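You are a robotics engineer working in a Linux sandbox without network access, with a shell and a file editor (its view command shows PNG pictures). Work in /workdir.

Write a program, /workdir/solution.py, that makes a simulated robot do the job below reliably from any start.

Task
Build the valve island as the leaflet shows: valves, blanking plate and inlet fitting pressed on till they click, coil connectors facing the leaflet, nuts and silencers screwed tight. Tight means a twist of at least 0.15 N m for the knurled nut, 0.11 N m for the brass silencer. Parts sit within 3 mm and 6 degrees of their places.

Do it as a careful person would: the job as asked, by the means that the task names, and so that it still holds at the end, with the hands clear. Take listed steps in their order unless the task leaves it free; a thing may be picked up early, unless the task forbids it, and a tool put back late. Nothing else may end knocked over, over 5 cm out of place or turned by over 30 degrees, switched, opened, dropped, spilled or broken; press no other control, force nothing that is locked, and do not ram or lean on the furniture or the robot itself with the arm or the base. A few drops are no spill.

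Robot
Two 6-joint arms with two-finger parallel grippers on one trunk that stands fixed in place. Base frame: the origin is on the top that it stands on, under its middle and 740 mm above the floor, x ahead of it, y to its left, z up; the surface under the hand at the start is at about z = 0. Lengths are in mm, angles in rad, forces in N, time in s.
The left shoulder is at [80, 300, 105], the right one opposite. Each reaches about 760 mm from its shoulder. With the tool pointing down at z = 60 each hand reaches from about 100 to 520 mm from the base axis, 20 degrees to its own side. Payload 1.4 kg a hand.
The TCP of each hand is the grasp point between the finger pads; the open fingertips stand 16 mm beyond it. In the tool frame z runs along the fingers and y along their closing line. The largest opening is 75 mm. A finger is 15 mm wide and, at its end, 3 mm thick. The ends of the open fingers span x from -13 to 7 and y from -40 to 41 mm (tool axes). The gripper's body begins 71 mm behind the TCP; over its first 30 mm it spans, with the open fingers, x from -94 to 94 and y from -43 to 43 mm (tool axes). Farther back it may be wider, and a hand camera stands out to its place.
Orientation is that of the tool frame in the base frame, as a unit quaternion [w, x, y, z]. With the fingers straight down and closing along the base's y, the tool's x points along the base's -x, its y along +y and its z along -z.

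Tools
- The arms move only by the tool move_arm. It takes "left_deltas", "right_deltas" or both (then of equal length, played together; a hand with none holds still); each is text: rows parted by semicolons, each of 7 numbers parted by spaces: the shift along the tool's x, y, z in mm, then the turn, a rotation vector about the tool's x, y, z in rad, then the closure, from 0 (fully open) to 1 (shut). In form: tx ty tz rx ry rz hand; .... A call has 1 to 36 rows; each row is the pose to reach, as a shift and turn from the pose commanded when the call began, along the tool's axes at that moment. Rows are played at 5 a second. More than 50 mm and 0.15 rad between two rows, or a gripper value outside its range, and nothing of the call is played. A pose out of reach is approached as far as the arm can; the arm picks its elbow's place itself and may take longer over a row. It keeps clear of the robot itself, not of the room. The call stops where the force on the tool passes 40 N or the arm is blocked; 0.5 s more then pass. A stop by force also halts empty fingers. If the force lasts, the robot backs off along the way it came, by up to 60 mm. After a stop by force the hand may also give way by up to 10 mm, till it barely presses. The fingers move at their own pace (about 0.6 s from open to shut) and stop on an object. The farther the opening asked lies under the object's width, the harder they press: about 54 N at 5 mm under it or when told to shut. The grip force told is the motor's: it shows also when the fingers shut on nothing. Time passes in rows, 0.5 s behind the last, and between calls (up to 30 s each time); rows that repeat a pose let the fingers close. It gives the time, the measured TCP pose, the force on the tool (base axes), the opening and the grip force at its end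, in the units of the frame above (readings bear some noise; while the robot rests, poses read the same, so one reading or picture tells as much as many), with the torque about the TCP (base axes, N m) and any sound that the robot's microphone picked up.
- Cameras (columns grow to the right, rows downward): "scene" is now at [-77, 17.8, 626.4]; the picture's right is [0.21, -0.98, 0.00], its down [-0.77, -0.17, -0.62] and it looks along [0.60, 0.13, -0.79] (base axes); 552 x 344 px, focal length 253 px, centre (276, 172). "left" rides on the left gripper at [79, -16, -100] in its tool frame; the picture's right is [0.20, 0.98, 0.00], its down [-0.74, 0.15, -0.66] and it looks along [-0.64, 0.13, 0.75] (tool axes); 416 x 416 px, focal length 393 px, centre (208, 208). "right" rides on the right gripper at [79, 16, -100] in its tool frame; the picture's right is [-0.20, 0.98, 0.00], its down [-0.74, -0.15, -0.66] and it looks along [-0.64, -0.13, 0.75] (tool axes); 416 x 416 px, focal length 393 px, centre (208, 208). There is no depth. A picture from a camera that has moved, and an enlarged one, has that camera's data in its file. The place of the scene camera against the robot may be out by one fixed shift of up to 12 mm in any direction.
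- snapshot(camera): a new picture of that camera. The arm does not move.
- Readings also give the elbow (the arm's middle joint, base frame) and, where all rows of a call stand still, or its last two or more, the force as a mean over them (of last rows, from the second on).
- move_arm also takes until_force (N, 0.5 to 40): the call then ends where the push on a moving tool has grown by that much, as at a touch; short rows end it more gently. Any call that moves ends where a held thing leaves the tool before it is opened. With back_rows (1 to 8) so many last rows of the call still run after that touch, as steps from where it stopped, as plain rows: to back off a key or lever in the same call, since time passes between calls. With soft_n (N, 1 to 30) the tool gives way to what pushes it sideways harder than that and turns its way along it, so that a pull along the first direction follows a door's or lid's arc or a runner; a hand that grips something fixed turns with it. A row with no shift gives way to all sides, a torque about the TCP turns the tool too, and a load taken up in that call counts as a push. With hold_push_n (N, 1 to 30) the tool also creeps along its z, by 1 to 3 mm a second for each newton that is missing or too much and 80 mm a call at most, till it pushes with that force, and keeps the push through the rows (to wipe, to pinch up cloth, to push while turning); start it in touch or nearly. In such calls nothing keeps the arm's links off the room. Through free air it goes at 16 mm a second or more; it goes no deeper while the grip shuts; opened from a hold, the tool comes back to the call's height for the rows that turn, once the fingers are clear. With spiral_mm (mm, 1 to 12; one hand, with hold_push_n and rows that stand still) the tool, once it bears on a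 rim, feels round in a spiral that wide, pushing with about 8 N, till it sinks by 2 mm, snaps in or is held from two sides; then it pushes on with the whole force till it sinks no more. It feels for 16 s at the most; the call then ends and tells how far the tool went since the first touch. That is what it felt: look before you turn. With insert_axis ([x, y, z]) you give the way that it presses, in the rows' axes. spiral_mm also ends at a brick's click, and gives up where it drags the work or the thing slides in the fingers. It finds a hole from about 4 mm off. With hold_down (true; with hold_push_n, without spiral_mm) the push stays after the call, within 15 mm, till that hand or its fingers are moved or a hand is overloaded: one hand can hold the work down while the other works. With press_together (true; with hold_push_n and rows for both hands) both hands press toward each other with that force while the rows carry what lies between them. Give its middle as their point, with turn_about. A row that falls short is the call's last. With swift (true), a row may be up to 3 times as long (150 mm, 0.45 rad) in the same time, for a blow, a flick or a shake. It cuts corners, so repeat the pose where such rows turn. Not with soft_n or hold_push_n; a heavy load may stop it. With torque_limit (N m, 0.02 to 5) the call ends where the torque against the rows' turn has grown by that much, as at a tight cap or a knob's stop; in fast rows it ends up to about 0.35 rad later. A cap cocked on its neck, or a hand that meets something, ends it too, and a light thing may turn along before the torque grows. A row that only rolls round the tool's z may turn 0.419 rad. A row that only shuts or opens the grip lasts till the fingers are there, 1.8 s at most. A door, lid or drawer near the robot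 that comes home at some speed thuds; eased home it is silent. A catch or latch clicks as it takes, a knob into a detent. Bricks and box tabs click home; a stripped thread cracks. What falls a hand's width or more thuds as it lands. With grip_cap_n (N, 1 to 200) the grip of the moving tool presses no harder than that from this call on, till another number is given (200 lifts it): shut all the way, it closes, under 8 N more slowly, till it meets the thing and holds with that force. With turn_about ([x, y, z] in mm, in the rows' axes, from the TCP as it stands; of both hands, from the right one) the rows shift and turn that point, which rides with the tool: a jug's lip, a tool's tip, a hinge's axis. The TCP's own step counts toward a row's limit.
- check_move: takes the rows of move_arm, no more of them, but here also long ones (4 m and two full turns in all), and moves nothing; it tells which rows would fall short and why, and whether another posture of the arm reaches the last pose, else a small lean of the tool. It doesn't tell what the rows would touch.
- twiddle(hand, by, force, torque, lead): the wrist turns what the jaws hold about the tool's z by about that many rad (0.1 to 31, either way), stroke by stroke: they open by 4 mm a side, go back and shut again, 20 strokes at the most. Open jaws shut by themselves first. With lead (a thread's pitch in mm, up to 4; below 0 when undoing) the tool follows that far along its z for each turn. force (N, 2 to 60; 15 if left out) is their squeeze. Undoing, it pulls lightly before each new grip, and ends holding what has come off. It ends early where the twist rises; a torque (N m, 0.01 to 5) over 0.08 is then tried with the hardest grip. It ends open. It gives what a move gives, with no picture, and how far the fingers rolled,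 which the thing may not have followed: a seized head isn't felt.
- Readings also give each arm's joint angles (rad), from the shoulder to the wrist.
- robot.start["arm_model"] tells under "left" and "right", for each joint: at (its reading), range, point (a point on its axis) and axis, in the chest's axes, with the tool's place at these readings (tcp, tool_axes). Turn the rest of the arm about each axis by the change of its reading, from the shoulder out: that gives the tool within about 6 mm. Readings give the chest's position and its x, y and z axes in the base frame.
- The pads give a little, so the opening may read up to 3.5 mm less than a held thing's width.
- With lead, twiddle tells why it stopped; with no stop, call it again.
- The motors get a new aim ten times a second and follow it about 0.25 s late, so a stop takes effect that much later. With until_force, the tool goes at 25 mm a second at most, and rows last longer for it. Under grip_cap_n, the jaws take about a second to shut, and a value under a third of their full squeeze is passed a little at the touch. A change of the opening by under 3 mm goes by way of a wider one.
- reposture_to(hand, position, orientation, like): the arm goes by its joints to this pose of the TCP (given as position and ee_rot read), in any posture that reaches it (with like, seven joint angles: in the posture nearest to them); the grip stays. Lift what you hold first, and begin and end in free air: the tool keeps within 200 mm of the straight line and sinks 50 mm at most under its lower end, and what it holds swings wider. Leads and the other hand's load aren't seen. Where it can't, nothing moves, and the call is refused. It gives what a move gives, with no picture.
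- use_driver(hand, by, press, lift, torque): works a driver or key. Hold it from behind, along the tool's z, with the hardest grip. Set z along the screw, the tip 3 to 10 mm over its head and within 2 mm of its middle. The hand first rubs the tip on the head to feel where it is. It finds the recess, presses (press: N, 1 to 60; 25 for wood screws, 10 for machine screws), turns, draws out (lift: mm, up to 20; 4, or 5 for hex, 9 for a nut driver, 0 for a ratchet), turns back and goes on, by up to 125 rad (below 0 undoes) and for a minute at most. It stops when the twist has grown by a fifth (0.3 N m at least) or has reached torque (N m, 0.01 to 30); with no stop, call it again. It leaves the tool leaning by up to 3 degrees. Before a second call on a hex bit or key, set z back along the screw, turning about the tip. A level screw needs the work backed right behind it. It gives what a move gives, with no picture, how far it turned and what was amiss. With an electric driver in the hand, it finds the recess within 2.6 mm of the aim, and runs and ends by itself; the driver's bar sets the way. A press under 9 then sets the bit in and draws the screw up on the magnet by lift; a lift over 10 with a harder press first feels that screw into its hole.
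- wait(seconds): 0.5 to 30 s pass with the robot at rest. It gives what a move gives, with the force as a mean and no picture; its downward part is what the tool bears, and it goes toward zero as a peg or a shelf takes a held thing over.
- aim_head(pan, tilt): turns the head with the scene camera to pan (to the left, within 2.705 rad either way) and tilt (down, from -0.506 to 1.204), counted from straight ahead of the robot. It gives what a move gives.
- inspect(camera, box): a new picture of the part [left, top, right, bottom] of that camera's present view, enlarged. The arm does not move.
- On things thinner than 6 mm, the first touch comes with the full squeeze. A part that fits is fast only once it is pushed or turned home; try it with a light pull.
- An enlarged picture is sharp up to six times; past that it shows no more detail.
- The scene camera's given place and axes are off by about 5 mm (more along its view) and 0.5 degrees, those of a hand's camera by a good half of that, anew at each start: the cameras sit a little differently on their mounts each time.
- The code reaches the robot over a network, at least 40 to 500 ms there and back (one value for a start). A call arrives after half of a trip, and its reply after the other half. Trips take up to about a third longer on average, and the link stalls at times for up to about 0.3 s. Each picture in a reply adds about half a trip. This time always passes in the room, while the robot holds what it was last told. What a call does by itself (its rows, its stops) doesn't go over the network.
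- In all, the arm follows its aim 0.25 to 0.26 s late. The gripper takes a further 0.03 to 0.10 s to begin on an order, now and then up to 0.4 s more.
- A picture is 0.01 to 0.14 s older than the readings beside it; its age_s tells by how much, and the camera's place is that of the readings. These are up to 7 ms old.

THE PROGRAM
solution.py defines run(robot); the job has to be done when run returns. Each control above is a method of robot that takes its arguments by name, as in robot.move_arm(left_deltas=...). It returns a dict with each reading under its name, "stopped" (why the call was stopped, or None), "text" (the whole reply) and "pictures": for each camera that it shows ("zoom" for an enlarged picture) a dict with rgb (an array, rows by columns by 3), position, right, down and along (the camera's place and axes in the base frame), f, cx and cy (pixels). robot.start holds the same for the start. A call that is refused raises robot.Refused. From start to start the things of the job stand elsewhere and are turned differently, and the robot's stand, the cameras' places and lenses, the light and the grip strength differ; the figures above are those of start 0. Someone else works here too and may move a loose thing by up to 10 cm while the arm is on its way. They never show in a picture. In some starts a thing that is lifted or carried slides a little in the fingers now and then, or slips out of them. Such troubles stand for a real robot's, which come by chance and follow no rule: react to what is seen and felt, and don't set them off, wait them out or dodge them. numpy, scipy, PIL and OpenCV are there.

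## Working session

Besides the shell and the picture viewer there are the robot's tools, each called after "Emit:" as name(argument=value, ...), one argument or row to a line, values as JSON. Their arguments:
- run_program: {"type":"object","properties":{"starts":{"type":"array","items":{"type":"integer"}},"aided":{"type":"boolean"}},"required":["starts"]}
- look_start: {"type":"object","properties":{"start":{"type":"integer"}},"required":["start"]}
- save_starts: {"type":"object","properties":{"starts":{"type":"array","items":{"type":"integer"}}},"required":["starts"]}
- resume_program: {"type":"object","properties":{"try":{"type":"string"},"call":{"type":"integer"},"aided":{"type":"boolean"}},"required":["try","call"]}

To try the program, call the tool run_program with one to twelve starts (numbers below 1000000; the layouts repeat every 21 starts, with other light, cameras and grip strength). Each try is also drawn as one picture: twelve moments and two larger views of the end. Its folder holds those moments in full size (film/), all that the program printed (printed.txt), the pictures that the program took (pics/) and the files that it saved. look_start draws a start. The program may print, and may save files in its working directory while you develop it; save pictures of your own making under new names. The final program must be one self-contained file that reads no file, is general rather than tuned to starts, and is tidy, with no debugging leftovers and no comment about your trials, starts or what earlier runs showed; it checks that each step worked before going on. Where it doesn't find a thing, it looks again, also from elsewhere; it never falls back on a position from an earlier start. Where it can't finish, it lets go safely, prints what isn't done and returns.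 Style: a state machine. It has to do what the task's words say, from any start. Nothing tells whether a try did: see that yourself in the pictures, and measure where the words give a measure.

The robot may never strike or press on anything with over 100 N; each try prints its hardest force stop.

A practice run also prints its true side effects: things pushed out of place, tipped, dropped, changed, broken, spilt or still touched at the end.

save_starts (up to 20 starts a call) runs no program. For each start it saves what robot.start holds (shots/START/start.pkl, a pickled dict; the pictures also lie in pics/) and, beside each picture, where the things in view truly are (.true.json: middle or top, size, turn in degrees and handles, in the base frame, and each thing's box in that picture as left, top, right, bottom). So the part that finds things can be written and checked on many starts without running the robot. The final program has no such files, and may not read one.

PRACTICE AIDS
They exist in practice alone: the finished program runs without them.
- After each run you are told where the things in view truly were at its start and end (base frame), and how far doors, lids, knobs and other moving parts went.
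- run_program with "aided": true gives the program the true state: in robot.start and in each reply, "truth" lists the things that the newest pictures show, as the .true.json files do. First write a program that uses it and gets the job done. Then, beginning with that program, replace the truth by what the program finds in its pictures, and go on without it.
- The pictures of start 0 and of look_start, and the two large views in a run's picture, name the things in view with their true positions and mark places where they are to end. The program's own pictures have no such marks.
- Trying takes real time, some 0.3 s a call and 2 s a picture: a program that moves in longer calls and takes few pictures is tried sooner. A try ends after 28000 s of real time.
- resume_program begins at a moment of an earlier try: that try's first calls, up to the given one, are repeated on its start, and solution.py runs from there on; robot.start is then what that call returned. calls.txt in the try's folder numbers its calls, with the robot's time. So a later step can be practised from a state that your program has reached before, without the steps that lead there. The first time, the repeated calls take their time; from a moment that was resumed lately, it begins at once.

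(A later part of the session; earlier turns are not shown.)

```bash
cd /workdir && cat src/i_plan.py
```

```text
# ----------------------------------------------------------------------------------------------------------
# Planning: ways for an arm, and the grips that bring a part to its place
# ----------------------------------------------------------------------------------------------------------

SELF_MARGIN, TRAVEL_MARGIN = 10.0, 22.0
FOLDED = np.array([0.0, -14.0, 110.0, 82.0, 0.0, 0.0]) * DEG

# Where the pads may take a part: the axis that they close along, the point between them, the width, and a penalty.
VALVE_HOLDS = [(0, (0, -4, 16), 26, 0), (0, (0, -20, 22), 26, 1.5), (0, (0, 20, 19), 26, 2), (0, (0, -27, 28), 26, 5),
               (0, (0, 27, 24), 26, 5), (1, (0, 0, 17), 70, 8), (2, (0, -16, 17), 34, 1)]
STEM_WIDTH, STEM_PENALTY = 8.7, 6
HOLDS = {
    "plate": [(0, (0, 0, 12.5), 26, 0), (0, (0, -20, 12.5), 26, 2), (0, (0, 20, 12.5), 26, 2), (0, (0, 0, 8), 26, 1),
              (0, (0, 0, 4), 26, 1), (1, (0, 0, 12.5), 70, 8), (1, (0, 0, 4), 70, 8), (2, (0, 0, 8), 16, 1)],
    "coil": [(0, (0, -6, 14), 24, 0), (0, (0, -6, 21), 24, 1), (0, (0, -16, 24), 24, 4), (0, (0, 6, 23), 24, 4),
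             (1, (0, 0, 14), 44, 3), (2, (0, -8, 14), 28, 1)],
    "nut": [(0, (0, 0, 12), 22, 0), (0, (0, 0, 8), 22, 1), (0, (0, 0, 5), 22, 2), (2, (0, 0, 8), 16, 4),
            (2, (6, 0, 8), 16, 5)],
    "silencer": [(0, (0, 0, 27), 16, 0), (0, (0, 0, 35), 16, 1.5), (0, (0, 3, 27), 16, 2), (0, (0, -3, 27), 16, 2),
                 (2, (0, 0, 21.5), 43, 5), (2, (4.5, 0, 21.5), 43, 7)],
    "fitting": [(0, (0, 0, 28), 17.5, 0), (0, (0, 0, 34), 17.5, 1.5), (0, (0, 3, 29), 17.5, 2),
                (0, (0, -3, 29), 17.5, 2), (2, (0, 0, 20), 40, 5), (2, (4.5, 0, 20), 40, 7)],
    **{colour: VALVE_HOLDS for colour in VALVE_COLOURS},
}


def bearing(arm, point):
    return math.atan2(*(point - arm.foot)[1::-1])


def clearance(arm, q, obstacles, opening=None, most=TRAVEL_MARGIN):
    """How far the arm and its load keep off the obstacles and off the arm itself; bulky links count 3 mm less."""
    body = arm.body(q, arm.width if opening is None else opening)
    front = body[:1] + ([(arm.load.shape, body[0][1] @ arm.load.T)] if arm.load and opening is None else [])
    own = gap(front + body[1:3], [(FOOT, shift(*arm.foot)), body[5]], SELF_MARGIN)
    if own < SELF_MARGIN:
        return own - SELF_MARGIN
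    return min(gap(front, obstacles, most), gap(body[1:], obstacles, most + 3) - 3, lowest(body[1:]) - 3)


def height(arm, q):
    """Of the lowest point of the hand and its load."""
    hand = arm.body(q, arm.width)[:3]
    return lowest(hand + ([(arm.load.shape, hand[0][1] @ arm.load.T)] if arm.load else []))


def ways_up(arm, q):
    """Postures over q at several levels, reached by the shoulder alone or straight up."""
    found, turned = [], q
    for level in (85, 135, 190):
        while height(arm, turned) < level and turned[1] > -45 * DEG:
            turned = turned - np.eye(6)[1] * DEG
        straight = arm.above(arm.true_pose(q), [max(level - height(arm, q), 0)])[0]
        found += [up for up in (turned, straight, (straight + [q[0], *FOLDED[1:5], q[5]]) / 2)
                  if height(arm, up) > level - 25 and arm.rooms(up).min() > -2 * DEG]
    return list(dict.fromkeys(map(tuple, found)))


def plan_route(arm, goal, obstacles):
    """Joint postures that take the arm to the goal: up, across, if need be folded, and down."""
    @functools.lru_cache(maxsize=None)
    def clear(a, b, enough):
        between = np.linspace(a, b, int(np.abs(np.subtract(b, a)) @ [600, 600, 400, 250, 180, 130] / 35) + 2)
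        return all(min(clearance(arm, q, obstacles), height(arm, q)) >= enough for q in between[1:])

    start, goal = tuple(arm.q), tuple(goal)
    crossings = sorted(itertools.product(*(enumerate(ways_up(arm, np.array(q))) for q in (start, goal))),
                       key=lambda pair: pair[0][0] + pair[1][0])
    routes = [[goal]] * int(norm(offset(arm.true_pose(np.array(goal)), arm.tool)[:2]) < 60)
    routes += [[up, over, goal] for (_, up), (_, over) in crossings]
    routes += [[up, *((q[0], *FOLDED[1:5], roll) for q in (start, goal)), over, goal]
               for (_, up), (_, over) in crossings for roll in (0, -90 * DEG, 90 * DEG)]
    leaving, arriving = (min(clearance(arm, q, obstacles), height(arm, q)) for q in np.array([start, goal]))

    def passable(route, slack):
        needs = [TRAVEL_MARGIN - 4 * slack] * len(route)
        needs[0] = min(needs[0], leaving - 2 - slack)
        needs[-1] = min(needs[-1], arriving - 2 - slack)
        return all(map(clear, [start] + route, route, needs))

    usable = (np.array(route) for slack in (0, 2, 4) for route in routes if passable(route, slack))
    route = next(filter(arm.permits, itertools.islice(usable, 30)), None)
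    if route is None:
        raise Trouble(f"no clear way for the {arm.side} arm")
    return route


def plan_view(world, arm, target, distance=220, roll=0.0, part=None):
    """A posture from which the hand's camera looks down on the target past the fingers, as steeply as it can."""
    sight = unit(arm.mount[:3, 2] - 0.2 * arm.mount[:3, 1])
    poses, costs = [], []
    for tilt, sway, twist, stretch in itertools.product(range(-20, 66, 5), (0, -20, 20),
                                                        (0, -40, 40, -75, 75, -110, 110), (1, 1.25, 1.6, 2)):
        R = pointing_down(bearing(arm, target), tilt * DEG) @ rx(sway * DEG) @ rz(roll + twist * DEG)
        poses.append(pose(R, target - R @ (arm.mount[:3, 3] + distance * stretch * sight)))
        costs.append(math.acos(-R[2] @ sight) / DEG + 40 * stretch + 0.6 * abs(sway) + 0.5 * abs(twist) - 2 * min(tilt, 0))
    postures, room = arm.postures(np.array(poses))
    options, obstacles = [], world.obstacles(arm, part)
    for i in np.argsort(costs):
        q, eye = postures[i], apply(poses[i], arm.mount[:3, 3])
        if options and costs[i] > min(options)[0]:
            break
        if room[i] > 3 * DEG and height(arm, q) > 85 and clearance(arm, q, obstacles, most=25) >= 25:
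            hidden = any(shape.hides(apply(inv(T), [target]), apply(inv(T), eye), -1)[0] for shape, T, _ in obstacles)
            options.append((costs[i] + 70 * hidden + 10 * (45 - arm.self_gap(q, world.arms)), i))
    if not options:
        raise Trouble(f"no view for the {arm.side} hand")
    return postures[min(options)[1]]


@functools.lru_cache(maxsize=None)
def grips(kind):
    """All ways to hold a part: the tool's poses in the part's frame, the widths and the penalties."""
    found = []
    for axis, point, width, penalty in HOLDS[kind]:
        for side in (1,) if kind in ROUND and axis == 0 else (1, -1):
            y, z = side * np.eye(3)[axis], np.eye(3)[axis - 1]
            for turn in np.arange(36) * 10 * DEG:
                tool = pose(np.c_[np.cross(y, z), y, z] @ ry(turn), point) @ shift(*-PAD)
                found.append((tool, width, penalty))
    if kind in VALVE_COLOURS:
        for yaw, tilt in itertools.product(range(0, 360, 15), (-20, 0, 15, 30, 40, 50, 56, 62, 66)):
            tool = pose(pointing_down(yaw * DEG, tilt * DEG), (0, STEM_Y, 48 + abs(tilt) / 8)) @ shift(*-PAD)
            found.append((tool, STEM_WIDTH, STEM_PENALTY))
    return tuple(np.array(column) for column in zip(*found))


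def off_the_table(tools):
    """Which of these poses of the tool keep the hand's camera, heel and fingertips above the table."""
    points, least = np.array([[90, 0, -115, 1], [-99, 0, -58, 1], [7, 0, 16, 1], [-4, 0, 16, 1]]), [19, 5, -1.5, -1.5]
    return (tools[..., 2, :] @ points.T > least).all(-1)


def best_opening(arm, tool, width, obstacles):
    """The opening for fingers that come down round a part of this width, and the play that they then have."""
    q, high = arm.above(tool, (0, 40))
    options = []
    for spare in (9, 6, 4, 2.5):
        opening = min(width + 2 * spare, FULL_OPENING)
        play = min((opening - width) / 2, clearance(arm, q, obstacles, opening, 9))
        if options and play <= options[-1][1] and opening < options[-1][0]:
            break
        options.append((opening, play))
    opening, play = options[-1]
    return opening, min(play, clearance(arm, high, obstacles, opening, 9))


def collide(tools, opening, obstacles):
    """A quick test: which of these poses of the tool, all near one another, put the hand into an obstacle."""
    fingers = finger_shape(opening)
    points = np.vstack([fingers.corners, fingers.rim[fingers.rim[:, 2] > -45][::2], GRIPPER.solids[0].corners, (90, 0, -115)])
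    points = (points @ tools[:, :3, :3].transpose(0, 2, 1) + tools[:, None, :3, 3]).reshape(-1, 3)
    inside = np.zeros(len(points), bool)
    for shape, T, _ in obstacles:
        if shape.distance(apply(inv(T), tools[:1, :3, 3]))[0] < 150:
            local = apply(inv(T), points)
            near = ((local > shape.low - 1) & (local < shape.high + 1)).all(1)
            inside[near] |= shape.distance(local[near]) < 1
    return inside.reshape(len(tools), -1).any(1)


class Move:
    """An arm takes a part that lies at `source` with the tool at `grip` in the part's frame, and brings it to `target`."""

    def __init__(self, arm, grip, width, play, source, target, final):
        self.arm, self.grip, self.width, self.play = arm, grip, width, play
        self.source, self.target, self.final, self.troubles = source, target, final, 0


def plan_move(world, part, slot, aside=False, coming=()):
    """The first move of the cheapest series that brings a part to its slot, or None.

    Between two moves the part is set down, to be taken anew from another side or by the other arm.
    aside: the first move has to end on a free spot of the table.
    coming: things that are not there yet, but are to count as obstacles.
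    """
    tools, widths, penalties = grips(part.kind)
    stops = [part.T, world.M @ shift(z=slot.rests_at) @ slot.seat]
    for spot, rest in itertools.product(world.free_spots(part), rest_poses(part.kind)[:1 if upright(part.T) else None]):
        yaws = [0] if part.kind in ROUND and abs(rest[2, 2]) > 0.9 else np.arange(12) * 30 * DEG
        stops += [pose(rz(yaw), spot) @ rest for yaw in yaws]
    spins = np.array([pose(rz(a)) for a in np.arange(24 if part.kind in ROUND else 1) * 15 * DEG])
    hands = (np.array(stops)[:, None] @ spins)[:, :, None] @ tools

    # A stable part may be let go askew, where the hand would otherwise meet the table.
    askew = np.zeros(hands.shape[:3])
    for _ in range(0 if upright(part.T) or part.kind in ("silencer", "fitting") else 2):
        low = ~off_the_table(hands) & (np.arange(len(stops)) > 1)[:, None, None]
        askew += low
        for side in (-1, 1):
            chosen = low & (side * hands[..., 2, 0] > 0.4)
            hands[chosen] = shift(z=2) @ hands[chosen] @ about(ry(-side * 10 * DEG), PAD)

    usable = (np.abs(hands[..., 2, 1]) < 0.14) & (hands[..., 2, 2] < -0.38) & off_the_table(hands)
    usable[1] &= not slot.thread or widths < 30
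    for stop, width in itertools.product((0, 1), set(widths)):
        chosen = usable[stop] & (widths == width)
        if chosen.any():
            usable[stop, chosen] = ~collide(hands[stop, chosen], width + 5, [*world.obstacles(part, *world.arms), *coming])
    rise = np.zeros(hands.shape)
    rise[1, ..., 2, 3] = slot.meets_at - slot.rests_at + 8
    costs = np.full((len(world.arms), *usable.shape), np.inf)
    for arm, cost in zip(world.arms, costs):
        room = np.minimum(arm.postures(hands[usable])[1], arm.postures((hands + rise)[usable])[1]) / DEG
        room -= 2 * (np.nonzero(usable)[0] == 1)
        cost[usable] = np.where(room > 2.5, np.clip(9 - room, 0, None) ** 2 / 6, np.inf)
        if slot.thread:
            first_stroke = np.cumprod([np.isfinite(np.roll(cost[1], k, 0)) for k in range(12)], 0).sum(0)
            cost[1] += 20 / (1 + first_stroke)
        cost += 4 * hands[..., 2, 0] ** 2 + penalties + 2 * askew + 4 * (arm is not world.arms[0])
        cost += np.clip(4 - (hands[..., 2, :] @ [*TIP, 1]), 0, None)
        for T in world.failed_poses:
            cost += 6 * (apart(hands, T) < 15)
        for T in world.barred_poses[arm.side]:
            cost[apart(hands, T) < 15] = np.inf

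    # Nearness to other things is dear to reckon, so it is added only for the grips of the series that looks best.
    plays = {}
    for _ in range(300):
        series = cheapest_series(np.where(askew > 0, np.inf, costs), costs, aside)
        if series is None:
            return None
        if plays.keys() >= set(series):
            (a, _, _, g), (_, stop, _, _) = series[:2]
            source, target = (hands[index[1:]] @ inv(tools[g]) for index in series[:2])
            return Move(world.arms[a], tools[g], widths[g], plays[series[0]], source, target, stop == 1)
        for index in set(series) - plays.keys():
            arm, hand, g = world.arms[index[0]], hands[index[1:]], index[3]
            obstacles = [*world.in_the_way_of(arm, part), *coming]
            play = plays[index] = best_opening(arm, hand, widths[g], obstacles)[1]
            fits = gap([(GRIPPER, tools[g]), (CAMERAS[arm.side], tools[g])], [(part.shape, pose())], 4) >= 4
            costs[index] += max(0.0, 7 - play) ** 2 / 3 if play > 1.2 and fits else np.inf
            own = arm.self_gap(arm.postures(hand)[0], world.arms)
            costs[index] += max(0.0, 35 - own) ** 2 / 30 if own > 0 else np.inf
    return None


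def cheapest_series(taking, leaving, aside):
    """Indices (arm, stop, spin, grip), by turns of taking and leaving the part, from stop 0 to stop 1; or None."""
    take, leave = taking.min(2), leaving.min(2)
    to_go = [np.where(np.arange(take.shape[1]) == 1, 0, np.inf)]
    for _ in range(3):
        holding = (leave + to_go[-1][:, None]).min(1, keepdims=True)
        to_go.append(np.minimum(to_go[-1], 8 + (take + holding).min((0, 2))))
    to_go[-1][:1 + aside] = np.inf
    series, stop = [], 0
    while stop != 1:
        onward = leave + to_go.pop()[:, None]
        total = take[:, stop] + onward.min(1)
        if not np.isfinite(total.min()):
            return None
        a, g = np.unravel_index(total.argmin(), total.shape)
        series.append((a, stop, taking[a, stop, :, g].argmin(), g))
        stop = onward[a, :, g].argmin()
        series.append((a, stop, leaving[a, stop, :, g].argmin(), g))
    return series


def lowest_point(things, R):
    """The point that meets a level surface first, of things that the tool carries at the orientation R."""
    corners = np.vstack([apply(T, shape.corners) for shape, T in things])
    heights = corners @ R[2]
    return corners[heights < heights.min() + 0.8].mean(0)


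def plan_press(world, arm, slot, seat):
    """How to bear down on a part at its seat: the tool's pose, the point of it that touches, and the opening.

    The fingers keep off a valve's override button: they straddle it, or touch in front of it.
    """
    all_round = range(0, 360, 30)
    touches = [(slot.shape.high * UP, 8, all_round)]
    if slot.kind in VALVE_COLOURS:
        touches = [((0, -4, 34), 14, (90, -90)), ((0, -21, 34), 0, all_round)]
    obstacles, options = world.obstacles(arm, slot) + [(slot.shape, shift(z=-9) @ seat)], []
    for rank, (point, opening, yaws) in enumerate(touches):
        for tilt, yaw in itertools.product(range(-20, 41, 10), yaws):
            R = pointing_down(yaw_of(seat) + yaw * DEG, tilt * DEG)
            contact = lowest_point([(finger_shape(opening), pose())], R)
            tool = pose(R, apply(seat, point) - R @ contact)
            postures, room = arm.postures(np.array([shift(z=10) @ tool, tool]))
            if room.min() > 2.5 * DEG and (play := clearance(arm, postures[1], obstacles, opening, 7)) > 2:
                cost = 40 * rank + abs(tilt) / 2 - 3 * play - min(room.min() / DEG, 10) + abs(postures[1, 5])
                options.append((cost + 3 * max(25 - arm.self_gap(postures[1], world.arms), 0), tool, contact, opening))
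    if not options:
        raise Trouble("no room to press")
    return min(options, key=lambda option: option[0])[1:]


def useful_shifts(arm, part, obstacles):
    """Clear shifts over the table that take a part into the open and within easy reach of the arm, the best first."""
    found = []
    for heading in bearing(arm, part.middle) + np.arange(24) * 15 * DEG:
        steps = np.r_[0, 24:201:8][:, None] * rz(heading)[:, 0]
        gaps = np.array([gap([(part.shape, shift(*step) @ part.T)], obstacles) for step in steps])
        strain = np.clip(np.abs(norm(part.middle + steps - arm.foot) - 350) - 170, 0, None)
        costs = 0.5 * strain - gaps + 0.1 * norm(steps)
        costs[np.minimum.accumulate(gaps) < min(gaps[0] - 1, 12)] = np.inf
        if costs.argmin():
            found.append((costs.min(), steps[costs.argmin()]))
    return [step for _, step in sorted(found, key=lambda f: f[0])]


def resting_lift(things, tool, part):
    """How far the tool has to be raised till the things that it carries are clear of a part."""
    lift = 0.0
    for shape, T in things:
        points, down = apply(inv(tool @ T) @ part.T, part.shape.rim), -(tool @ T)[2, :3]
        for planes in (solid.planes for solid in shape.solids):
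            pace = planes[:, :3] @ down + 1e-9
            crossings = (planes[:, 3:] + 1 - planes[:, :3] @ points.T) / pace[:, None]
            enter, leave = crossings[pace < 0].max(0), crossings[pace > 0].min(0)
            lift = leave[leave > enter].max(initial=lift)
    return lift


# The tool starts at a pose and moves by a step. Where it can't get down behind the part, it rides on its far edge.
Push = collections.namedtuple("Push", "tool contact step riding")
PUSH_ANGLES = np.array(list(itertools.product((*range(-56, 0, 8), *range(0, 77, 4)), (0, -15, 15),
                                              (0, -45, 45, -70, 70, -90, 90, -105, 105))))


def plan_push(arm, part, obstacles, opening=0, load=(), margin=2 * DEG):
    """How the closed fingers, or the (shape, pose) that they hold, can push or rake a part to a better place; or None."""
    pusher = [(finger_shape(opening), pose()), *load]
    tilt, sway, roll = PUSH_ANGLES.T * DEG
    turns = pointing_down(bearing(arm, part.middle) + sway, tilt) @ rz(roll)
    contacts = np.array([lowest_point(pusher, R) for R in turns])
    hands = pose(turns, -np.einsum("nij,nj->ni", turns, contacts))
    awkward = np.abs(PUSH_ANGLES) @ [1, 0.2, 0.05]

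    def clear(tool, step):
        tools = np.array([shift(*step * share) @ tool for share in np.linspace(0, 1, 6)] + [shift(z=15) @ tool])
        postures, room = arm.postures(tools)
        return (room.min() > margin and all(clearance(arm, q, obstacles, opening, 3) >= 3 for q in postures)
                and all(gap([(shape, T @ held) for shape, held in load], obstacles, 5) >= 5 for T in tools)
                and all(arm.self_gap(q, [arm]) > 5 for q in (*postures, *arm.above(tool, [50]))))

    for step in useful_shifts(arm, part, obstacles)[:7]:
        way, options = unit(step), []
        line = part.middle * [1, 1, 0] + (lowest([(part.shape, part.T)]) + 5) * UP - np.arange(60)[:, None] * way
        rear = line[np.flatnonzero(part.shape.distance(apply(inv(part.T), line + 5 * UP)) < 0.5).max(initial=0)]
        for beyond in (16, 10):
            tools = shift(*(rear - beyond * way)) @ hands
            hopeful = (contacts[:, 2] > 10) & (arm.postures(shift(z=20) @ tools)[1] > margin)
            for i in sorted(np.flatnonzero(hopeful), key=awkward.__getitem__):
                lift = resting_lift(pusher, tools[i], part)
                edge = resting_lift(pusher, shift(*way * (beyond + 2)) @ tools[i], part)
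                tool = shift(z=lift) @ tools[i]
                if 0.3 * beyond + lift <= edge < 34 and clear(tool, step):
                    options.append((awkward[i] - beyond, Push(tool, contacts[i], step, lift > 0)))
                    break
        if options:
            return min(options, key=lambda option: option[0])[1]
    return None


def plan_rake(world, arm, part):
    """A long part that the arm can take by one end to rake in a part beyond its reach, and that move; or None."""
    options = []
    for rake in world.loose:
        if rake is not part and rake.kind in ("plate", "coil", *VALVE_COLOURS):
            tools, widths, _ = grips(rake.kind)
            hands = rake.T @ tools
            usable = (np.abs(hands[:, 2, 1]) < 0.14) & (hands[:, 2, 2] < -0.45) & off_the_table(hands) & (widths < 30)
            for g in np.flatnonzero(usable & (arm.postures(hands)[1] > 4 * DEG)):
                if all(apart(hands[g], T) > 15 for T in world.failed_poses + world.barred_poses[arm.side]):
                    options.append((apply(inv(tools[g]), rake.shape.corners)[:, 2].max(), rake, tools[g], widths[g]))
    tries = 0
    for _, rake, grip, width in sorted(options, key=lambda option: -option[0]):
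        play = best_opening(arm, rake.T @ grip, width, world.in_the_way_of(arm, rake))[1]
        if play > 3 and arm.self_gap(arm.postures(rake.T @ grip)[0], world.arms) > 25 and tries < 5:
            tries += 1
            if plan_push(arm, part, world.in_the_way_of(arm, part), width, [(rake.shape, inv(grip))]):
                return rake, Move(arm, grip, width, play, rake.T, rake.T, False)
    return None


def plan_strokes(arm, centre, drop, opening, obstacles):
    """The longest clockwise run of tool poses whose fingers reach down round a point, and can sink with it by drop."""
    runs = []
    for tilt in (0, 8, 15, 22, 30):
        hand = pose(pointing_down(0, tilt * DEG)) @ shift(*-PAD)
        hand = shift(z=-lowest([(finger_shape(opening), hand)])) @ hand
        tools = np.array([pose(rz(bearing(arm, centre) + a * DEG), centre) for a in np.arange(105, -106, -7.5)]) @ hand
        postures, room = arm.postures(shift(z=-drop) @ tools)
        room = np.minimum(room, arm.postures(tools)[1])
        usable = [r > 2 * DEG and clearance(arm, q, obstacles, opening, 3) >= 2 for q, r in zip(postures, room)]
        for good, run in itertools.groupby(range(len(tools)), usable.__getitem__):
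            run = tools[list(run)]
            runs.append((good * len(run) - 0.15 * tilt, run))
    worth, run = max(runs, key=lambda r: r[0])
    if worth <= 0:
        raise Trouble("no room to turn")
    return run
```

```bash
cd /workdir && cat src/j_skills.py
```

```text
# ----------------------------------------------------------------------------------------------------------
# What an arm does with the help of its camera
# ----------------------------------------------------------------------------------------------------------

# A thing counts as seen where this share of its edges is found.
SEEN = 0.5

# The grip for screwing, in N, lets the pads slip before a thread can strip; from this twist on, in N m, it is stiff.
SCREW_GRIP, STIFF = 30.0, 0.1


class Worker:
    """An arm at work. `local` is the manifold's pose as its camera last saw it from close by."""

    def __init__(self, arm, world):
        self.arm, self.world, self.local = arm, world, None

    # Getting about

    def arrives(self, path, pace=1.0):
        arm = self.arm
        return arm.follow(path, pace=pace) or apart(arm.tool, arm.true_pose(path[-1])) < 12

    def move(self, path):
        if not self.arrives(path):
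            raise Trouble(f"the {self.arm.side} arm fell short")

    def travel(self, goal):
        """Far out the arm sways, so it goes slowly there; and its friction may pass for a block, so it tries twice."""
        arm = self.arm
        reach = norm((arm.true_pose(np.array([arm.q, goal]))[:, :3, 3] - arm.foot)[:, :2]).max()
        for _ in range(2):
            route = plan_route(arm, goal, self.world.obstacles(arm))
            if self.arrives(np.repeat(route, 2, 0)[:-1], np.clip((780 - reach) / 300, 0.4, 1)):
                return
        raise Trouble(f"the {arm.side} arm fell short")

    def may_take(self, tool):
        """Whether the robot would let the arm come down to this pose of the tool and move a little about it."""
        arm = self.arm
        descent = arm.above(tool, (50, 25, 0))
        if min(arm.self_gap(q, self.world.arms) for q in descent) >= 45:
            return True
        around = arm.postures(np.array([shift(*4 * rz(a * DEG)[:, 0]) @ tool for a in range(0, 360, 90)]))[0]
        return arm.permits([*(np.r_[q[0], FOLDED[1:]] for q in (arm.q, descent[0])), *descent, *around], last=7)

    def rise(self, by):
        self.move(self.arm.above(self.arm.tool, np.linspace(0, by, int(by / 7) + 2)[1:]))

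    def approach(self, tool, over):
        """Travels to well over a pose of the tool, and comes down to so far over it."""
        high, *path = self.arm.above(tool, over + np.array([18, 12, 6, 0]))
        self.travel(high)
        self.move(path)

    def set_opening(self, opening):
        if abs(self.arm.width - opening) > 1:
            self.arm.grip([opening])

    def let_go(self, obstacles):
        """Eases the fingers open as far as there is room, and takes them up off the part."""
        arm = self.arm
        top = apply(arm.tool @ arm.load.T, arm.load.shape.corners)[:, 2].max()
        arm.load = None
        arm.grip([arm.width + 3.5, arm.width + 3.5, best_opening(arm, arm.tool, arm.width + 1, obstacles)[0]])
        self.rise(max(top + 14 - height(arm, arm.q), 20))

    # Looking

    def sight(self, span):
        """Finds the island in the hand's picture within span mm, and so learns more of the arm's errors."""
        arm, M = self.arm, self.world.M
        island, covers = self.world.island()
        picture, covers = arm.picture(), covers + arm.covers(2)
        centre, pivot = picture.on_level(picture.middle - [0, 80], DECK), arm.tool[:3, 3]
        for sway, lean in itertools.product((0, 4, -4), (0, 3.5, -3.5, 7, -7)):
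            R = rot(rz(arm.q[0]) @ [sway, lean, 0] * DEG)
            T = search(island, about(R, pivot) @ M, picture, centre, span, np.arange(-6, 7, 3) * DEG, covers)
            for reach in (6, 4):
                fit = fit_edges(island, T, [picture], [30, 30, 30, 0.1, 0.1, 0.1], covers, reach, rounds=6)
                T = fit.T
            if fit.support > 0.78 or arm.calibrated:
                break
        tool, lever = M @ inv(fit.T) @ arm.tool, np.eye(6)
        lever[:3, 3:] = -np.cross(np.eye(3), tool[:3, 3] - M[:3, 3])
        trace("sight", fit.support, fit.count, d6(offset(tool, arm.tool)))
        show("sight", picture, [(island, fit.T)], covers)
        if fit.support > 0.78 and fit.count > 100:
            arm.learn(tool, lever @ fit.spread @ lever.T)
            if arm.table is None:
                arm.table = table_colour(picture, fit.T)

    def face(self, point, distance=220, part=None):
        """Goes to where the camera looks down on a point from between the fingers."""
        self.travel(plan_view(self.world, self.arm, point, distance, part=part))
        if self.arm.width < 25:
            self.set_opening(40)

    def close_up(self, shape, T, margin):
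        return self.arm.picture(apply(T, shape.corners), margin)

    def fit_part(self, kind, T, picture, span, sigma, covers):
        """Fits a part that is expected at T, give or take span mm; a hexagon is tried at several turns."""
        shape, fits = SHAPES[kind], []
        for turn in (0, 20, -20) if kind in ("silencer", "fitting") else (0,):
            guess = T @ pose(rz(turn * DEG))
            found = search(shape, guess, picture, apply(T, shape.centre), span, covers=covers, grain=0.6)
            guess[:3, 3] += apply(found, shape.centre) - apply(guess, shape.centre)
            fits.append(fit_edges(shape, guess, [picture], sigma, covers, reach=1.5 + span / 10, rounds=6))
        return max(fits, key=lambda f: f.support)

    def locate(self, part, span):
        """Measures a part that lies just under the fingers."""
        covers = self.arm.covers(1.5) + [(s, T, 1) for s, T, _ in self.world.obstacles(part, *self.world.arms)]
        picture = self.close_up(part.shape, part.T, span + 3)
        fit = self.fit_part(part.kind, part.T, picture, span, [4, 4, 4, 0.012, 0.012, 0.12], covers)
        trace("locate", fit.support, d6(offset(fit.T, part.T)))
        show("locate", picture, [(part.shape, fit.T)], covers)
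        if fit.support < SEEN:
            raise Trouble(f"the {part.kind} is not where it was")
        part.T = fit.T

    def measure_load(self):
        """Measures how the part sits between the fingers; it may have slid, or turned about the pads or its stem."""
        arm, load, by_stem = self.arm, self.arm.load, self.arm.width < STEM_WIDTH + 3

        def fit_near(held, span):
            T, axes = arm.tool @ held, np.kron(np.eye(2), arm.tool[:3, :3])
            spread = axes @ np.diag(np.array([2, 1, 2, 0.012, 0.03, 0.015]) ** 2) @ axes.T
            spread[3:, 3:] += np.outer(T[:3, 2], T[:3, 2]) * 0.08 ** 2 * by_stem
            return self.fit_part(load.kind, T, picture, span, np.linalg.inv(spread), arm.covers()[:2])

        picture = self.close_up(load.shape, arm.tool @ load.T, 7)
        fit = fit_near(load.T, 7)
        if fit.support < 0.6:
            trace("load astray", fit.support)
            picture = self.close_up(load.shape, arm.tool @ load.T, 20)
            turns = itertools.product(range(-30, 31, 10), (0, -20, 20) if by_stem else (0,))
            fits = [fit_near(about(ry(a * DEG), PAD) @ load.T @ about(rz(b * DEG), [0, STEM_Y, 0]), 14) for a, b in turns]
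            fit = fit_near(inv(arm.tool) @ max(fits, key=lambda f: f.support).T, 5)
        trace("load", fit.support, d6(offset(inv(arm.tool) @ fit.T, load.T)), arm.width)
        show("load", picture, [(load.shape, fit.T)], arm.covers()[:2])
        if fit.support < SEEN:
            raise Trouble(f"the {load.kind} is not held as it should be")
        load.T = inv(arm.tool) @ fit.T

    def measure_island(self):
        island, covers = self.world.island()
        picture, covers = self.arm.picture(), covers + self.arm.covers(1.5)
        fit = fit_edges(island, self.world.M, [picture], [2.5, 2.5, 2.5, 0.005, 0.005, 0.008], covers, reach=5, rounds=7)
        trace("island", fit.support, fit.count, d6(offset(fit.T, self.world.M)))
        show("island", picture, [(island, fit.T)], covers)
        if fit.support < SEEN:
            raise Trouble("the island is not where it should be")
        self.local = fit.T

    def measure_seated(self, slot, height_over):
        """How far a part on the island is off its place, which it is expected to be so high over."""
        self.measure_island()
        seat = self.local @ slot.seat
        covers = self.arm.covers(1.5) + [(MANIFOLD, self.local, -0.5)]
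        covers += [(s.shape, self.local @ s.seat, -0.3) for s in self.world.slots if s.filled and s is not slot]
        T = shift(z=height_over) @ seat
        picture = self.close_up(slot.shape, T, 10)
        fit = self.fit_part(slot.kind, T, picture, 8, [2, 2, 2, 0.02, 0.02, 0.1], covers)
        fit = fit_edges(slot.shape, fit.T, [picture], [0.15, 0.15, 9, 0.02, 0.02, 9], covers, reach=2, prior=T)
        trace("seated", fit.support, d6(offset(fit.T, seat)))
        show("seated", picture, [(slot.shape, fit.T)], covers)
        return fit

    # Putting a part in

    def hand_for(self, T):
        """The tool's pose that brings the load to T; a round one is turned no more than it has to be."""
        arm = self.arm
        return (spun_like(T, arm.tool @ arm.load.T) if arm.load.kind in ROUND else T) @ inv(arm.load.T)

    def height_over(self, slot):
        return (inv(self.local @ slot.seat) @ self.arm.tool @ self.arm.load.T)[2, 3]

    def enter(self, slot, aside):
        """Lines the load up just over its pins, hole or stem, shifted by aside, and dips it. True if it went in."""
        arm = self.arm
        for over in (6.0, 4.5, 4.5):
            self.measure_load()
            self.measure_island()
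            foot, before = arm.load.T[:3, 3], arm.tool
            way = arm.jacobian(arm.q, foot)[:, 1]
            meeting = shift(*(aside + (slot.meets_at - 1) * UP)) @ self.local @ slot.seat
            goal = self.hand_for(nudge(meeting, way / way[2] * np.repeat([over, 7], 3)))
            ok = arm.settle(goal, foot)
            trace("settled", ok, d6(offset(arm.tool @ shift(*foot), goal @ shift(*foot))))
            if norm(offset(arm.tool, before) * [1, 1, 0.5, 100, 100, 100]) < 3:
                break
        deep = max(slot.meets_at - 3.5, slot.rests_at + 1.5)
        arm.dip(self.height_over(slot) - deep + 3.5, foot)
        trace("dipped", slot.meets_at - self.height_over(slot), d6(offset(arm.tool, self.hand_for(self.local @ slot.seat))))
        if self.height_over(slot) > deep:
            arm.dip(4, foot)
            trace("dipped", slot.meets_at - self.height_over(slot))
        if slot.kind in VALVE_COLOURS and deep < self.height_over(slot) < slot.meets_at:
            self.bear_down(slot, foot)
            trace("forced", slot.meets_at - self.height_over(slot), slot.fast)
        return slot.fast or self.height_over(slot) < deep

    def bear_down(self, slot, point):
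        """Pushes harder and harder till the slot's part clicks, and eases off."""
        for force in slot.pushes:
            self.world.heed_clicks(self.arm, slot)
            if not slot.fast:
                self.arm.push(force, point)
        self.arm.push(0, point)
        self.world.heed_clicks(self.arm, slot)

    def stroke(self, tools, sink, piece=30):
        """Shuts the fingers and turns them through these poses as they sink, so many at a time, till it gets stiff.

        Gives the twist that is left in the wrist.
        """
        arm = self.arm
        path = arm.solve(np.array([shift(z=-sink * s) @ T for s, T in zip(np.linspace(0, 1, len(tools)), tools)]), 0.0)
        arm.grip([0, 0], SCREW_GRIP)
        for postures in np.array_split(path, math.ceil(len(path) / piece)):
            arm.follow(postures[::-2][::-1], pace=3)
            if arm.moment[2] > STIFF:
                break
        return arm.moment[2]

    def swing_back(self, tools, opening):
        """Opens the fingers and takes them back to the first of these poses from wherever a stroke has ended."""
        arm = self.arm
        reached = np.argmin([norm(rotvec(inv(T) @ arm.tool)) for T in tools])
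        arm.follow([arm.q, arm.q, *arm.solve(tools[:max(reached, 1):3][::-1], 0.0)], opening, pace=3)
```

```bash
cd /workdir && sed -n 1,400p src/k_job.py
```

```text
# ----------------------------------------------------------------------------------------------------------
# The job
# ----------------------------------------------------------------------------------------------------------

State = enum.Enum("State", "FIND_MANIFOLD READ_LEAFLET SURVEY CALIBRATE CHOOSE SEARCH EXAMINE FETCH PUSH SET_DOWN "
                           "INSERT SEAT VERIFY PRESS SCREW RECOVER FINISH")

# So many states may pass without one more part done; trouble counts as several.
PATIENCE, TROUBLE_COSTS = 160, 7


class Job:
    """Each state is the method of its name, and gives the next state. Trouble in any of them leads to RECOVER."""

    def __init__(self, robot):
        self.robot, self.head = robot, Head(robot)
        self.world = World([Arm(robot, side) for side in ("left", "right")])
        self.worker = Worker(self.world.arms[0], self.world)
        self.slot = self.part = self.move = self.pushed = None
        self.searches, self.most_done, self.patience = 0, 0, PATIENCE

    @property
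    def arm(self):
        return self.worker.arm

    def run(self, state=State.FIND_MANIFOLD):
        while state:
            checkpoint(self, state)
            try:
                state = getattr(self, state.name.lower())()
                self.patience -= 1
            except (Trouble, self.robot.Refused) as trouble:
                trace("TROUBLE", trouble)
                state = State.RECOVER
                self.patience -= TROUBLE_COSTS
            done = sum(slot.done for slot in self.world.slots)
            if done > self.most_done:
                self.most_done, self.patience = done, PATIENCE
            if state and self.patience <= 0:
                state = State.FINISH

    # Keeping the arms out of the way

    def park(self, arm, posture=None):
        goal = arm.home if posture is None else posture
        if np.abs(arm.q - goal).max() > 5 * DEG:
            Worker(arm, self.world).travel(goal)

    def employ(self, arm):
        """Parks the other arm. True if this one is ready for work, False if it has yet to be calibrated."""
        if arm is not self.arm:
            self.park(self.arm)
            self.worker = Worker(arm, self.world)
        return arm.calibrated

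    # Getting to know the workplace

    def find_manifold(self):
        world, head = self.world, self.head
        pictures = itertools.chain([head.whole], (head.face(np.array([350, y, 0])) for y in (0, 250, -250)))
        rough = next((T for T in map(spot_manifold, pictures) if T is not None), None)
        if rough is not None:
            world.arms.sort(key=lambda arm: norm(arm.foot - rough[:3, 3]))
            world.arms[0].home = world.arms[0].swung_out
        for arm in world.arms:
            arm.anchor()
            arm.play([np.r_[arm.q[0], arm.home[1:]], arm.home])
        if rough is None:
            raise Trouble("no manifold in sight")
        self.worker = Worker(world.arms[0], world)
        head.face(rough[:3, 3])
        picture = head.picture(apply(rough, MANIFOLD.corners), 40)
        M = fit_manifold(picture, rough)
        if M is None:
            raise Trouble("the manifold can't be made out")
        head.table, head.correction = table_colour(picture, M), shift(z=-M[2, 3])
        world.M = pose(rz(yaw_of(M)), M[:3, 3] * [1, 1, 0])
        world.fixtures += [(MANIFOLD, world.M, 4), (MANIFOLD_BASE, world.M, 4)]
        rack = find_rack(head.picture(apply(world.M, rectangle(-200, 200, 70, 170, 20)), 30), world.M)
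        if rack is not None:
            world.fixtures.append((RACK, rack, 4))
        return State.READ_LEAFLET

    def read_leaflet(self):
        world = self.world
        for posture, margin in ((self.arm.swung_out, 50), (self.arm.swung_out, 120), (self.arm.drawn_in, 80)):
            self.park(self.arm, posture)
            picture = self.head.picture(apply(world.M, box(-250, 250, 220, 400, 0, 265).corners[[0, 1, 6, 7]]), margin)
            sheet = find_leaflet(picture, world.M)
            order = sheet is not None and read_order(self.head.picture(apply(sheet, [147, 65, 0]), 70), sheet)
            trace("leaflet", sheet is not None, order)
            if order:
                world.fixtures.append((EASEL, pose(rz(yaw_of(sheet)), sheet[:3, 3] * [1, 1, 0]), 8))
                world.slots = island_slots(order)
                return State.SURVEY
        raise Trouble("the leaflet can't be read")

    def scan_table(self, near, enough):
        """Goes over the table with the head camera, from a point outward, till enough() holds."""
        world = self.world
        tiles = [apply(world.M, rectangle(x - 100, x + 100, y - 100, y + 100, 20))
                 for x in range(-600, 601, 200) for y in (-200, 0, 200)]
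        for tile in sorted(tiles, key=lambda t: norm(t.mean(0) - near)):
            if not enough():
                world.notice(self.head, self.head.picture(tile, 45), tile.mean(0), 112)

    def survey(self):
        self.scan_table(apply(self.world.M, [-2000, 0, 0]), lambda: False)
        self.world.forget_surplus()
        return State.CALIBRATE

    def calibrate(self):
        """Has the hand look at the manifold from several postures; this also shows what lies behind it."""
        world, worker, arm = self.world, self.worker, self.arm
        worker.set_opening(FULL_OPENING)
        views = [(apply(world.M, [x, 20, DECK]), roll * DEG) for x, roll in ((-130, 0), (130, 0), (0, 50), (0, -50))]
        for posture in (arm.q, arm.home, arm.drawn_in):
            if arm.mount_support < 0.72:
                self.park(arm, posture)
                arm.find_fingers()
                trace("fingers", d6(offset(arm.mount, arm.told_mount)))
        for target, roll in sorted(views[:2], key=lambda view: norm(view[0] - arm.foot)) + views[2:]:
            worker.travel(plan_view(world, arm, target, roll=roll))
            worker.sight(20 if arm.sightings else 32)
            if arm.sightings and world.missing():
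                world.notice(arm, arm.picture(), target, 110)
        arm.calibrated = len(arm.sightings) >= 3
        trace("errors", arm.errors[:6] / DEG, arm.errors[6:9], arm.errors[9:] / DEG)
        if not arm.calibrated:
            raise Trouble(f"the {arm.side} hand doesn't find the manifold")
        return State.SEARCH if world.missing() and not self.searches else State.CHOOSE

    def search(self):
        """Looks for missing parts: with the head, the arm out of the way now here and now there, then with the hand."""
        world, main = self.world, self.world.arms[0]
        self.searches += 1
        near = world.M[:3, 3] if self.part is None else self.part.middle
        self.employ(main)
        for posture in (main.swung_out, main.drawn_in):
            if world.missing():
                self.park(main, posture)
                self.scan_table(near, lambda: not world.missing())
        nooks = apply(world.M, [(x, y, 10) for x in (-240, -80, 80, 240) for y in (-80, 70, 170)])
        for point in sorted(nooks, key=lambda p: norm(p - near)):
            if world.missing() and norm(point - main.foot) > 120:
                self.worker.face(point)
                world.notice(main, main.picture(), point, 100)
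        world.forget_surplus()
        if self.slot and not any(p.kind == self.slot.kind for p in world.loose):
            self.patience -= 4 * TROUBLE_COSTS
            raise Trouble(f"no {self.slot.kind} is to be found")
        return State.CHOOSE

    # Deciding

    def choose(self):
        """Picks the next part of the leaflet's present step, nearest first, and the way to handle it."""
        world = self.world
        world.heed_clicks(self.arm)
        world.forget_surplus()
        waiting = [s for s in world.slots if not s.done]
        if not waiting:
            return State.FINISH
        self.slot, self.pushed = min(waiting, key=lambda s: (s.step, not s.filled)), None
        if self.slot.filled:
            return State.VERIFY
        pairs = [(p, s) for p in world.loose for s in waiting if p.kind == s.kind and not s.filled]
        pairs.sort(key=lambda pair: norm(pair[0].middle - world.arms[0].foot))
        due = [(p, s) for p, s in pairs if s.step == self.slot.step]
        if not due:
            return State.SEARCH
        in_the_way = [(p, s) for p, s in pairs if any(0 < norm(p.middle - other.middle) < 120 for other, _ in due)]
        choices = itertools.chain((self.bring_out(p, s) for p, s in pairs if not p.spaced),
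                                  (self.take_on(p, s, aside=False) for p, s in due),
                                  (self.push_on(p) for p in dict(due)),
                                  (self.take_on(p, s, aside=True) for p, s in dict(in_the_way).items()))
        state = next(filter(None, choices), None)
        if state is None:
            due[0][0].checked = False
            raise Trouble(f"the {due[0][0].kind} can't be got at")
        return state

    def bring_out(self, part, slot):
        """The state that begins to bring a part into the open while it can still be got at; None if there is no need."""
        world = self.world
        coming = [(s.shape, world.M @ s.seat, 4) for s in world.slots
                  if not s.filled and s.step <= slot.step and s is not slot]
        move = plan_move(world, part, slot, True, coming)
        state = None
        if move is None or move.play < 2.8:
            trace("hemmed in", part.kind, part.middle)
            state = self.take_on(part, slot, slot.step > self.slot.step, 2.8 if move else 0) or self.push_on(part)
        part.spaced = state is None
        return state

    def take_on(self, part, slot, aside, play=0):
        """The state that begins to move this part, or None if it can't be gripped with so much play."""
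        self.part = part
        if not part.checked:
            return State.EXAMINE
        self.move = plan_move(self.world, part, slot, aside)
        if self.move is None or self.move.play < play:
            return None
        self.slot = slot
        return State.FETCH if self.employ(self.move.arm) else State.CALIBRATE

    def push_on(self, part):
        """The state that begins to push or rake this part to where it can be gripped, or None."""
        world = self.world
        arms = sorted(world.arms, key=lambda a: abs(norm(part.middle - a.foot) - 380))
        for arm in arms:
            if plan_push(arm, part, world.in_the_way_of(arm, part)):
                self.pushed = part
                return State.PUSH if self.employ(arm) else State.CALIBRATE
        arm = arms[0]
        raking = norm(part.middle - arm.foot) > 600 and plan_rake(world, arm, part)
        if not raking:
            return None
        (self.part, self.move), self.pushed = raking, part
        if not self.part.checked:
            return State.EXAMINE
        return State.FETCH if self.employ(arm) else State.CALIBRATE

    def view_of(self, part):
        """The hand, or where that can't see the part the head, and its picture of the part."""
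        try:
            self.worker.face(part.middle, part=part)
            return self.arm, self.arm.picture()
        except Trouble:
            self.park(self.arm, self.arm.drawn_in if abs(bearing(self.arm, part.middle)) > 1 else None)
            return self.head, self.head.picture(part.middle, 130)

    def examine(self):
        """Looks at the part from close by, which tells how it lies and whether it is still there."""
        world, part = self.world, self.part
        if not self.employ(min(world.arms, key=lambda a: abs(norm(part.middle - a.foot) - 330) - 150 * (a is self.arm))):
            return State.CALIBRATE
        viewer, picture = self.view_of(part)
        found = [p for p in world.notice(viewer, picture, part.middle, 120, part) if p.kind == part.kind]
        show("examine", picture, [(p.shape, p.T) for p in world.loose])
        trace("examine", part.kind, [(p.quality, d6(offset(p.T, part.T))) for p in found])
        for p in found:
            if norm(p.middle - part.middle) < 45:
                p.checked, p.spaced = True, part.spaced
        if not any(map(part.overlaps, found)):
            world.not_found.append(part)
        return State.SEARCH if part.kind in world.missing() and not found else State.CHOOSE

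    # Handling a loose part

    def push(self):
        """Pushes or rakes a part over the table, with the closed fingers or with the long part that they hold."""
        world, worker, arm, part = self.world, self.worker, self.arm, self.pushed
        obstacles = world.obstacles(part, arm) + ([(arm.load.shape, self.move.target, 3)] if arm.load else [])

        def plan():
            held = (self.move.width, [(arm.load.shape, arm.load.T)]) if arm.load else ()
            found = plan_push(arm, part, obstacles, *held) or plan_push(arm, part, obstacles, *held, margin=0.0)
            if found is None:
                raise Trouble(f"the {part.kind} can't be pushed")
            return found

        part.checked = False
        if not arm.load:
            worker.set_opening(0)
        push = plan()
        top = apply(part.T, part.shape.corners)[:, 2].max()
        worker.approach(push.tool, top + 12 - apply(push.tool, push.contact)[2])
        worker.locate(part, 16)
        push = plan()
        trace("push", part.kind, math.acos(-push.tool[2, 2]) / DEG, arm.postures(push.tool)[0] / DEG, push.step, push.riding)
        for over in (16, 4) if push.riding else (16, 0):
            hover = arm.above(push.tool, [over])[0]
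            worker.move(arm.line(arm.tool, arm.true_pose(hover), 4))
            arm.settle(arm.true_pose(hover), push.contact, 1.5, 2.5, 3 * DEG)
        if push.riding:
            arm.dip(8, push.contact)
        force, start = 3 * push.riding, arm.tool
        trace("touch", apply(start, push.contact) - apply(push.tool, push.contact))
        worker.move([arm.pushing(q, force, push.contact) for q in [arm.q, *arm.line(start, shift(*push.step) @ start, 5)]])
        trace("pushed along", apply(arm.tool, push.contact) - apply(push.tool, push.contact))
        part.T = shift(*push.step) @ part.T
        worker.rise(top + 15)
        return State.SET_DOWN if arm.load else State.CHOOSE

    def fetch(self):
        world, worker, arm, part, move = self.world, self.worker, self.arm, self.part, self.move

        def hand():
            return (spun_like(part.T, move.source) if part.kind in ROUND else part.T) @ move.grip

        opening, play = best_opening(arm, hand(), move.width, world.obstacles(part, arm))
        trace("fetch", arm.side, part.kind, "tilt", math.asin(hand()[2, 0]) / DEG, "width", move.width, opening, play, move.final)
        for tool in (hand(), move.target @ move.grip):
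            if not worker.may_take(tool):
                world.barred_poses[arm.side].append(tool)
                return State.CHOOSE
        world.failed_poses.append(hand())
        part.checked = False
        worker.set_opening(opening)
        over = max(hand()[2, 3], apply(part.T, part.shape.corners)[:, 2].max()) + 22 - hand()[2, 3]
        worker.approach(hand(), over)
        worker.locate(part, 14)
        for stage in np.arange(min(over, 24), 0, -12 if play > 5 else -6):
            high = arm.true_pose(arm.above(hand(), [stage])[0])
            worker.move(arm.line(arm.tool, high, 6))
            arm.settle(high, TIP, max(0.6, play / 4), 3.0, 2 * DEG)
            if stage == 12:
                worker.locate(part, 4)
        worker.move(arm.line(arm.tool, shift(z=1) @ hand(), 4))
        arm.settle(hand(), PAD, 1.0, 1.2, 1.2 * DEG)
        trace("at grip", d6(offset(arm.tool, hand())))
        held = inv(arm.tool) @ part.T
        arm.grip([0])
        if abs(arm.width + 0.6 - move.width) > 3.5:
            raise Trouble(f"the fingers did not close on the {part.kind}")
        world.failed_poses.pop()
        world.loose.remove(part)
        planned = inv(hand()) @ part.T
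        arm.load = Part(part.kind, nudge(planned, offset(held, planned) * [1, 0, 1, 0, 1, 0]), part.score, part.quality)
        worker.rise(25)
        worker.measure_load()
        return State.PUSH if self.pushed else State.INSERT if move.final else State.SET_DOWN

    def hand_at_target(self):
        """The tool's pose that brings the load, as it now sits in the fingers, to the move's target."""
        held = self.arm.load.T
        return self.move.target @ inv(spun_like(held, inv(self.move.grip)) if self.part.kind in ROUND else held)

    def set_down(self):
        """Puts the load on the table; if it has turned in the fingers, the hand makes up for that as far as it can."""
        world, worker, arm, part = self.world, self.worker, self.arm, self.part
        planned, level = self.move.target @ self.move.grip, lowest([(part.shape, self.move.target)])

        def hand():
            for share in (1, 0.6, 0.3, 0):
                tool = nudge(planned, share * offset(self.hand_at_target(), planned))
                tool = shift(z=level - lowest([(part.shape, tool @ arm.load.T)])) @ tool
                q, room = arm.postures(shift(z=3) @ tool)
                if room > DEG and off_the_table(tool) and clearance(arm, q, world.obstacles(arm), arm.width + 4, 1) > 0:
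                    break
            return tool

        worker.approach(hand(), 14)
        with contextlib.suppress(Trouble):
            worker.measure_load()
        worker.move(arm.line(arm.tool, shift(z=2) @ hand(), 4))
        for _ in range(3):
            before = arm.tool[2, 3]
            arm.dip(5, PAD)
            if before - arm.tool[2, 3] < 2.5:
                break
        T = arm.tool @ arm.load.T
        trace("set down", d6(offset(arm.tool, hand())))
        part.T, part.spaced = shift(z=-lowest([(part.shape, T)])) @ T, True
        worker.let_go(world.obstacles(arm))
        world.loose.append(part)
        return State.EXAMINE

    # Building

    def insert(self):
        """Carries the part over its place and gets it onto its pins or stem, or into its hole."""
        worker, arm, slot = self.worker, self.arm, self.slot
        if clearance(arm, arm.solve(self.hand_at_target()), self.world.obstacles(arm), arm.width + 3, 1) < 0:
            raise Trouble(f"the {slot} has turned in the fingers")
        worker.approach(self.hand_at_target(), slot.meets_at - slot.rests_at + 12)
        worker.sight(12)
        ahead = unit((arm.tool @ arm.mount)[:3, 2] * [1, 1, 0])
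        for along, across in ((0, 0), (1.2, 0), (-1.2, 0), (0, 1.2), (0, -1.2)):
            if worker.enter(slot, along * ahead + across * np.cross(UP, ahead)):
                return State.SEAT
            arm.dip(worker.height_over(slot) - slot.meets_at - 5, arm.load.T[:3, 3])
        raise Trouble(f"the {slot} does not go in")

    def seat(self):
        """Takes the part down to its place and pushes it home, or gives it its first turn."""
        world, worker, arm, slot = self.world, self.worker, self.arm, self.slot
        foot = arm.load.T[:3, 3]
        if slot.thread:
            arm.push(2, foot)
            centre, obstacles = (arm.tool @ arm.load.T)[:3, 3], world.obstacles(arm)
            tools = [about(rz(-a * DEG), centre) @ arm.tool for a in np.arange(0, 181, 7.5)]
            postures, room = arm.postures(np.array(tools))
            clear = [r > DEG and clearance(arm, q, obstacles, arm.width + 8, 3) >= 2 for q, r in zip(postures, room)]
            tools = tools[:1 + np.cumprod(clear[1:]).sum()]
            worker.stroke(tools, 1.5)
            trace("first stroke", len(tools) * 7.5, worker.height_over(slot))
        elif not slot.fast and not slot.snapped:
            worker.move(arm.line(arm.tool, worker.hand_for(shift(z=-1) @ worker.local @ slot.seat), 3))
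            trace("down", d6(offset(arm.tool @ arm.load.T, worker.local @ slot.seat)), arm.clicks)
            worker.bear_down(slot, foot)
            slot.fast |= not slot.clicks
            trace("pushed", d6(offset(arm.tool @ arm.load.T, worker.local @ slot.seat)), arm.clicks)
        worker.let_go(world.obstacles(arm))
        world.heed_clicks(arm, slot)
        slot.filled = True
        return State.VERIFY

    def verify(self):
```

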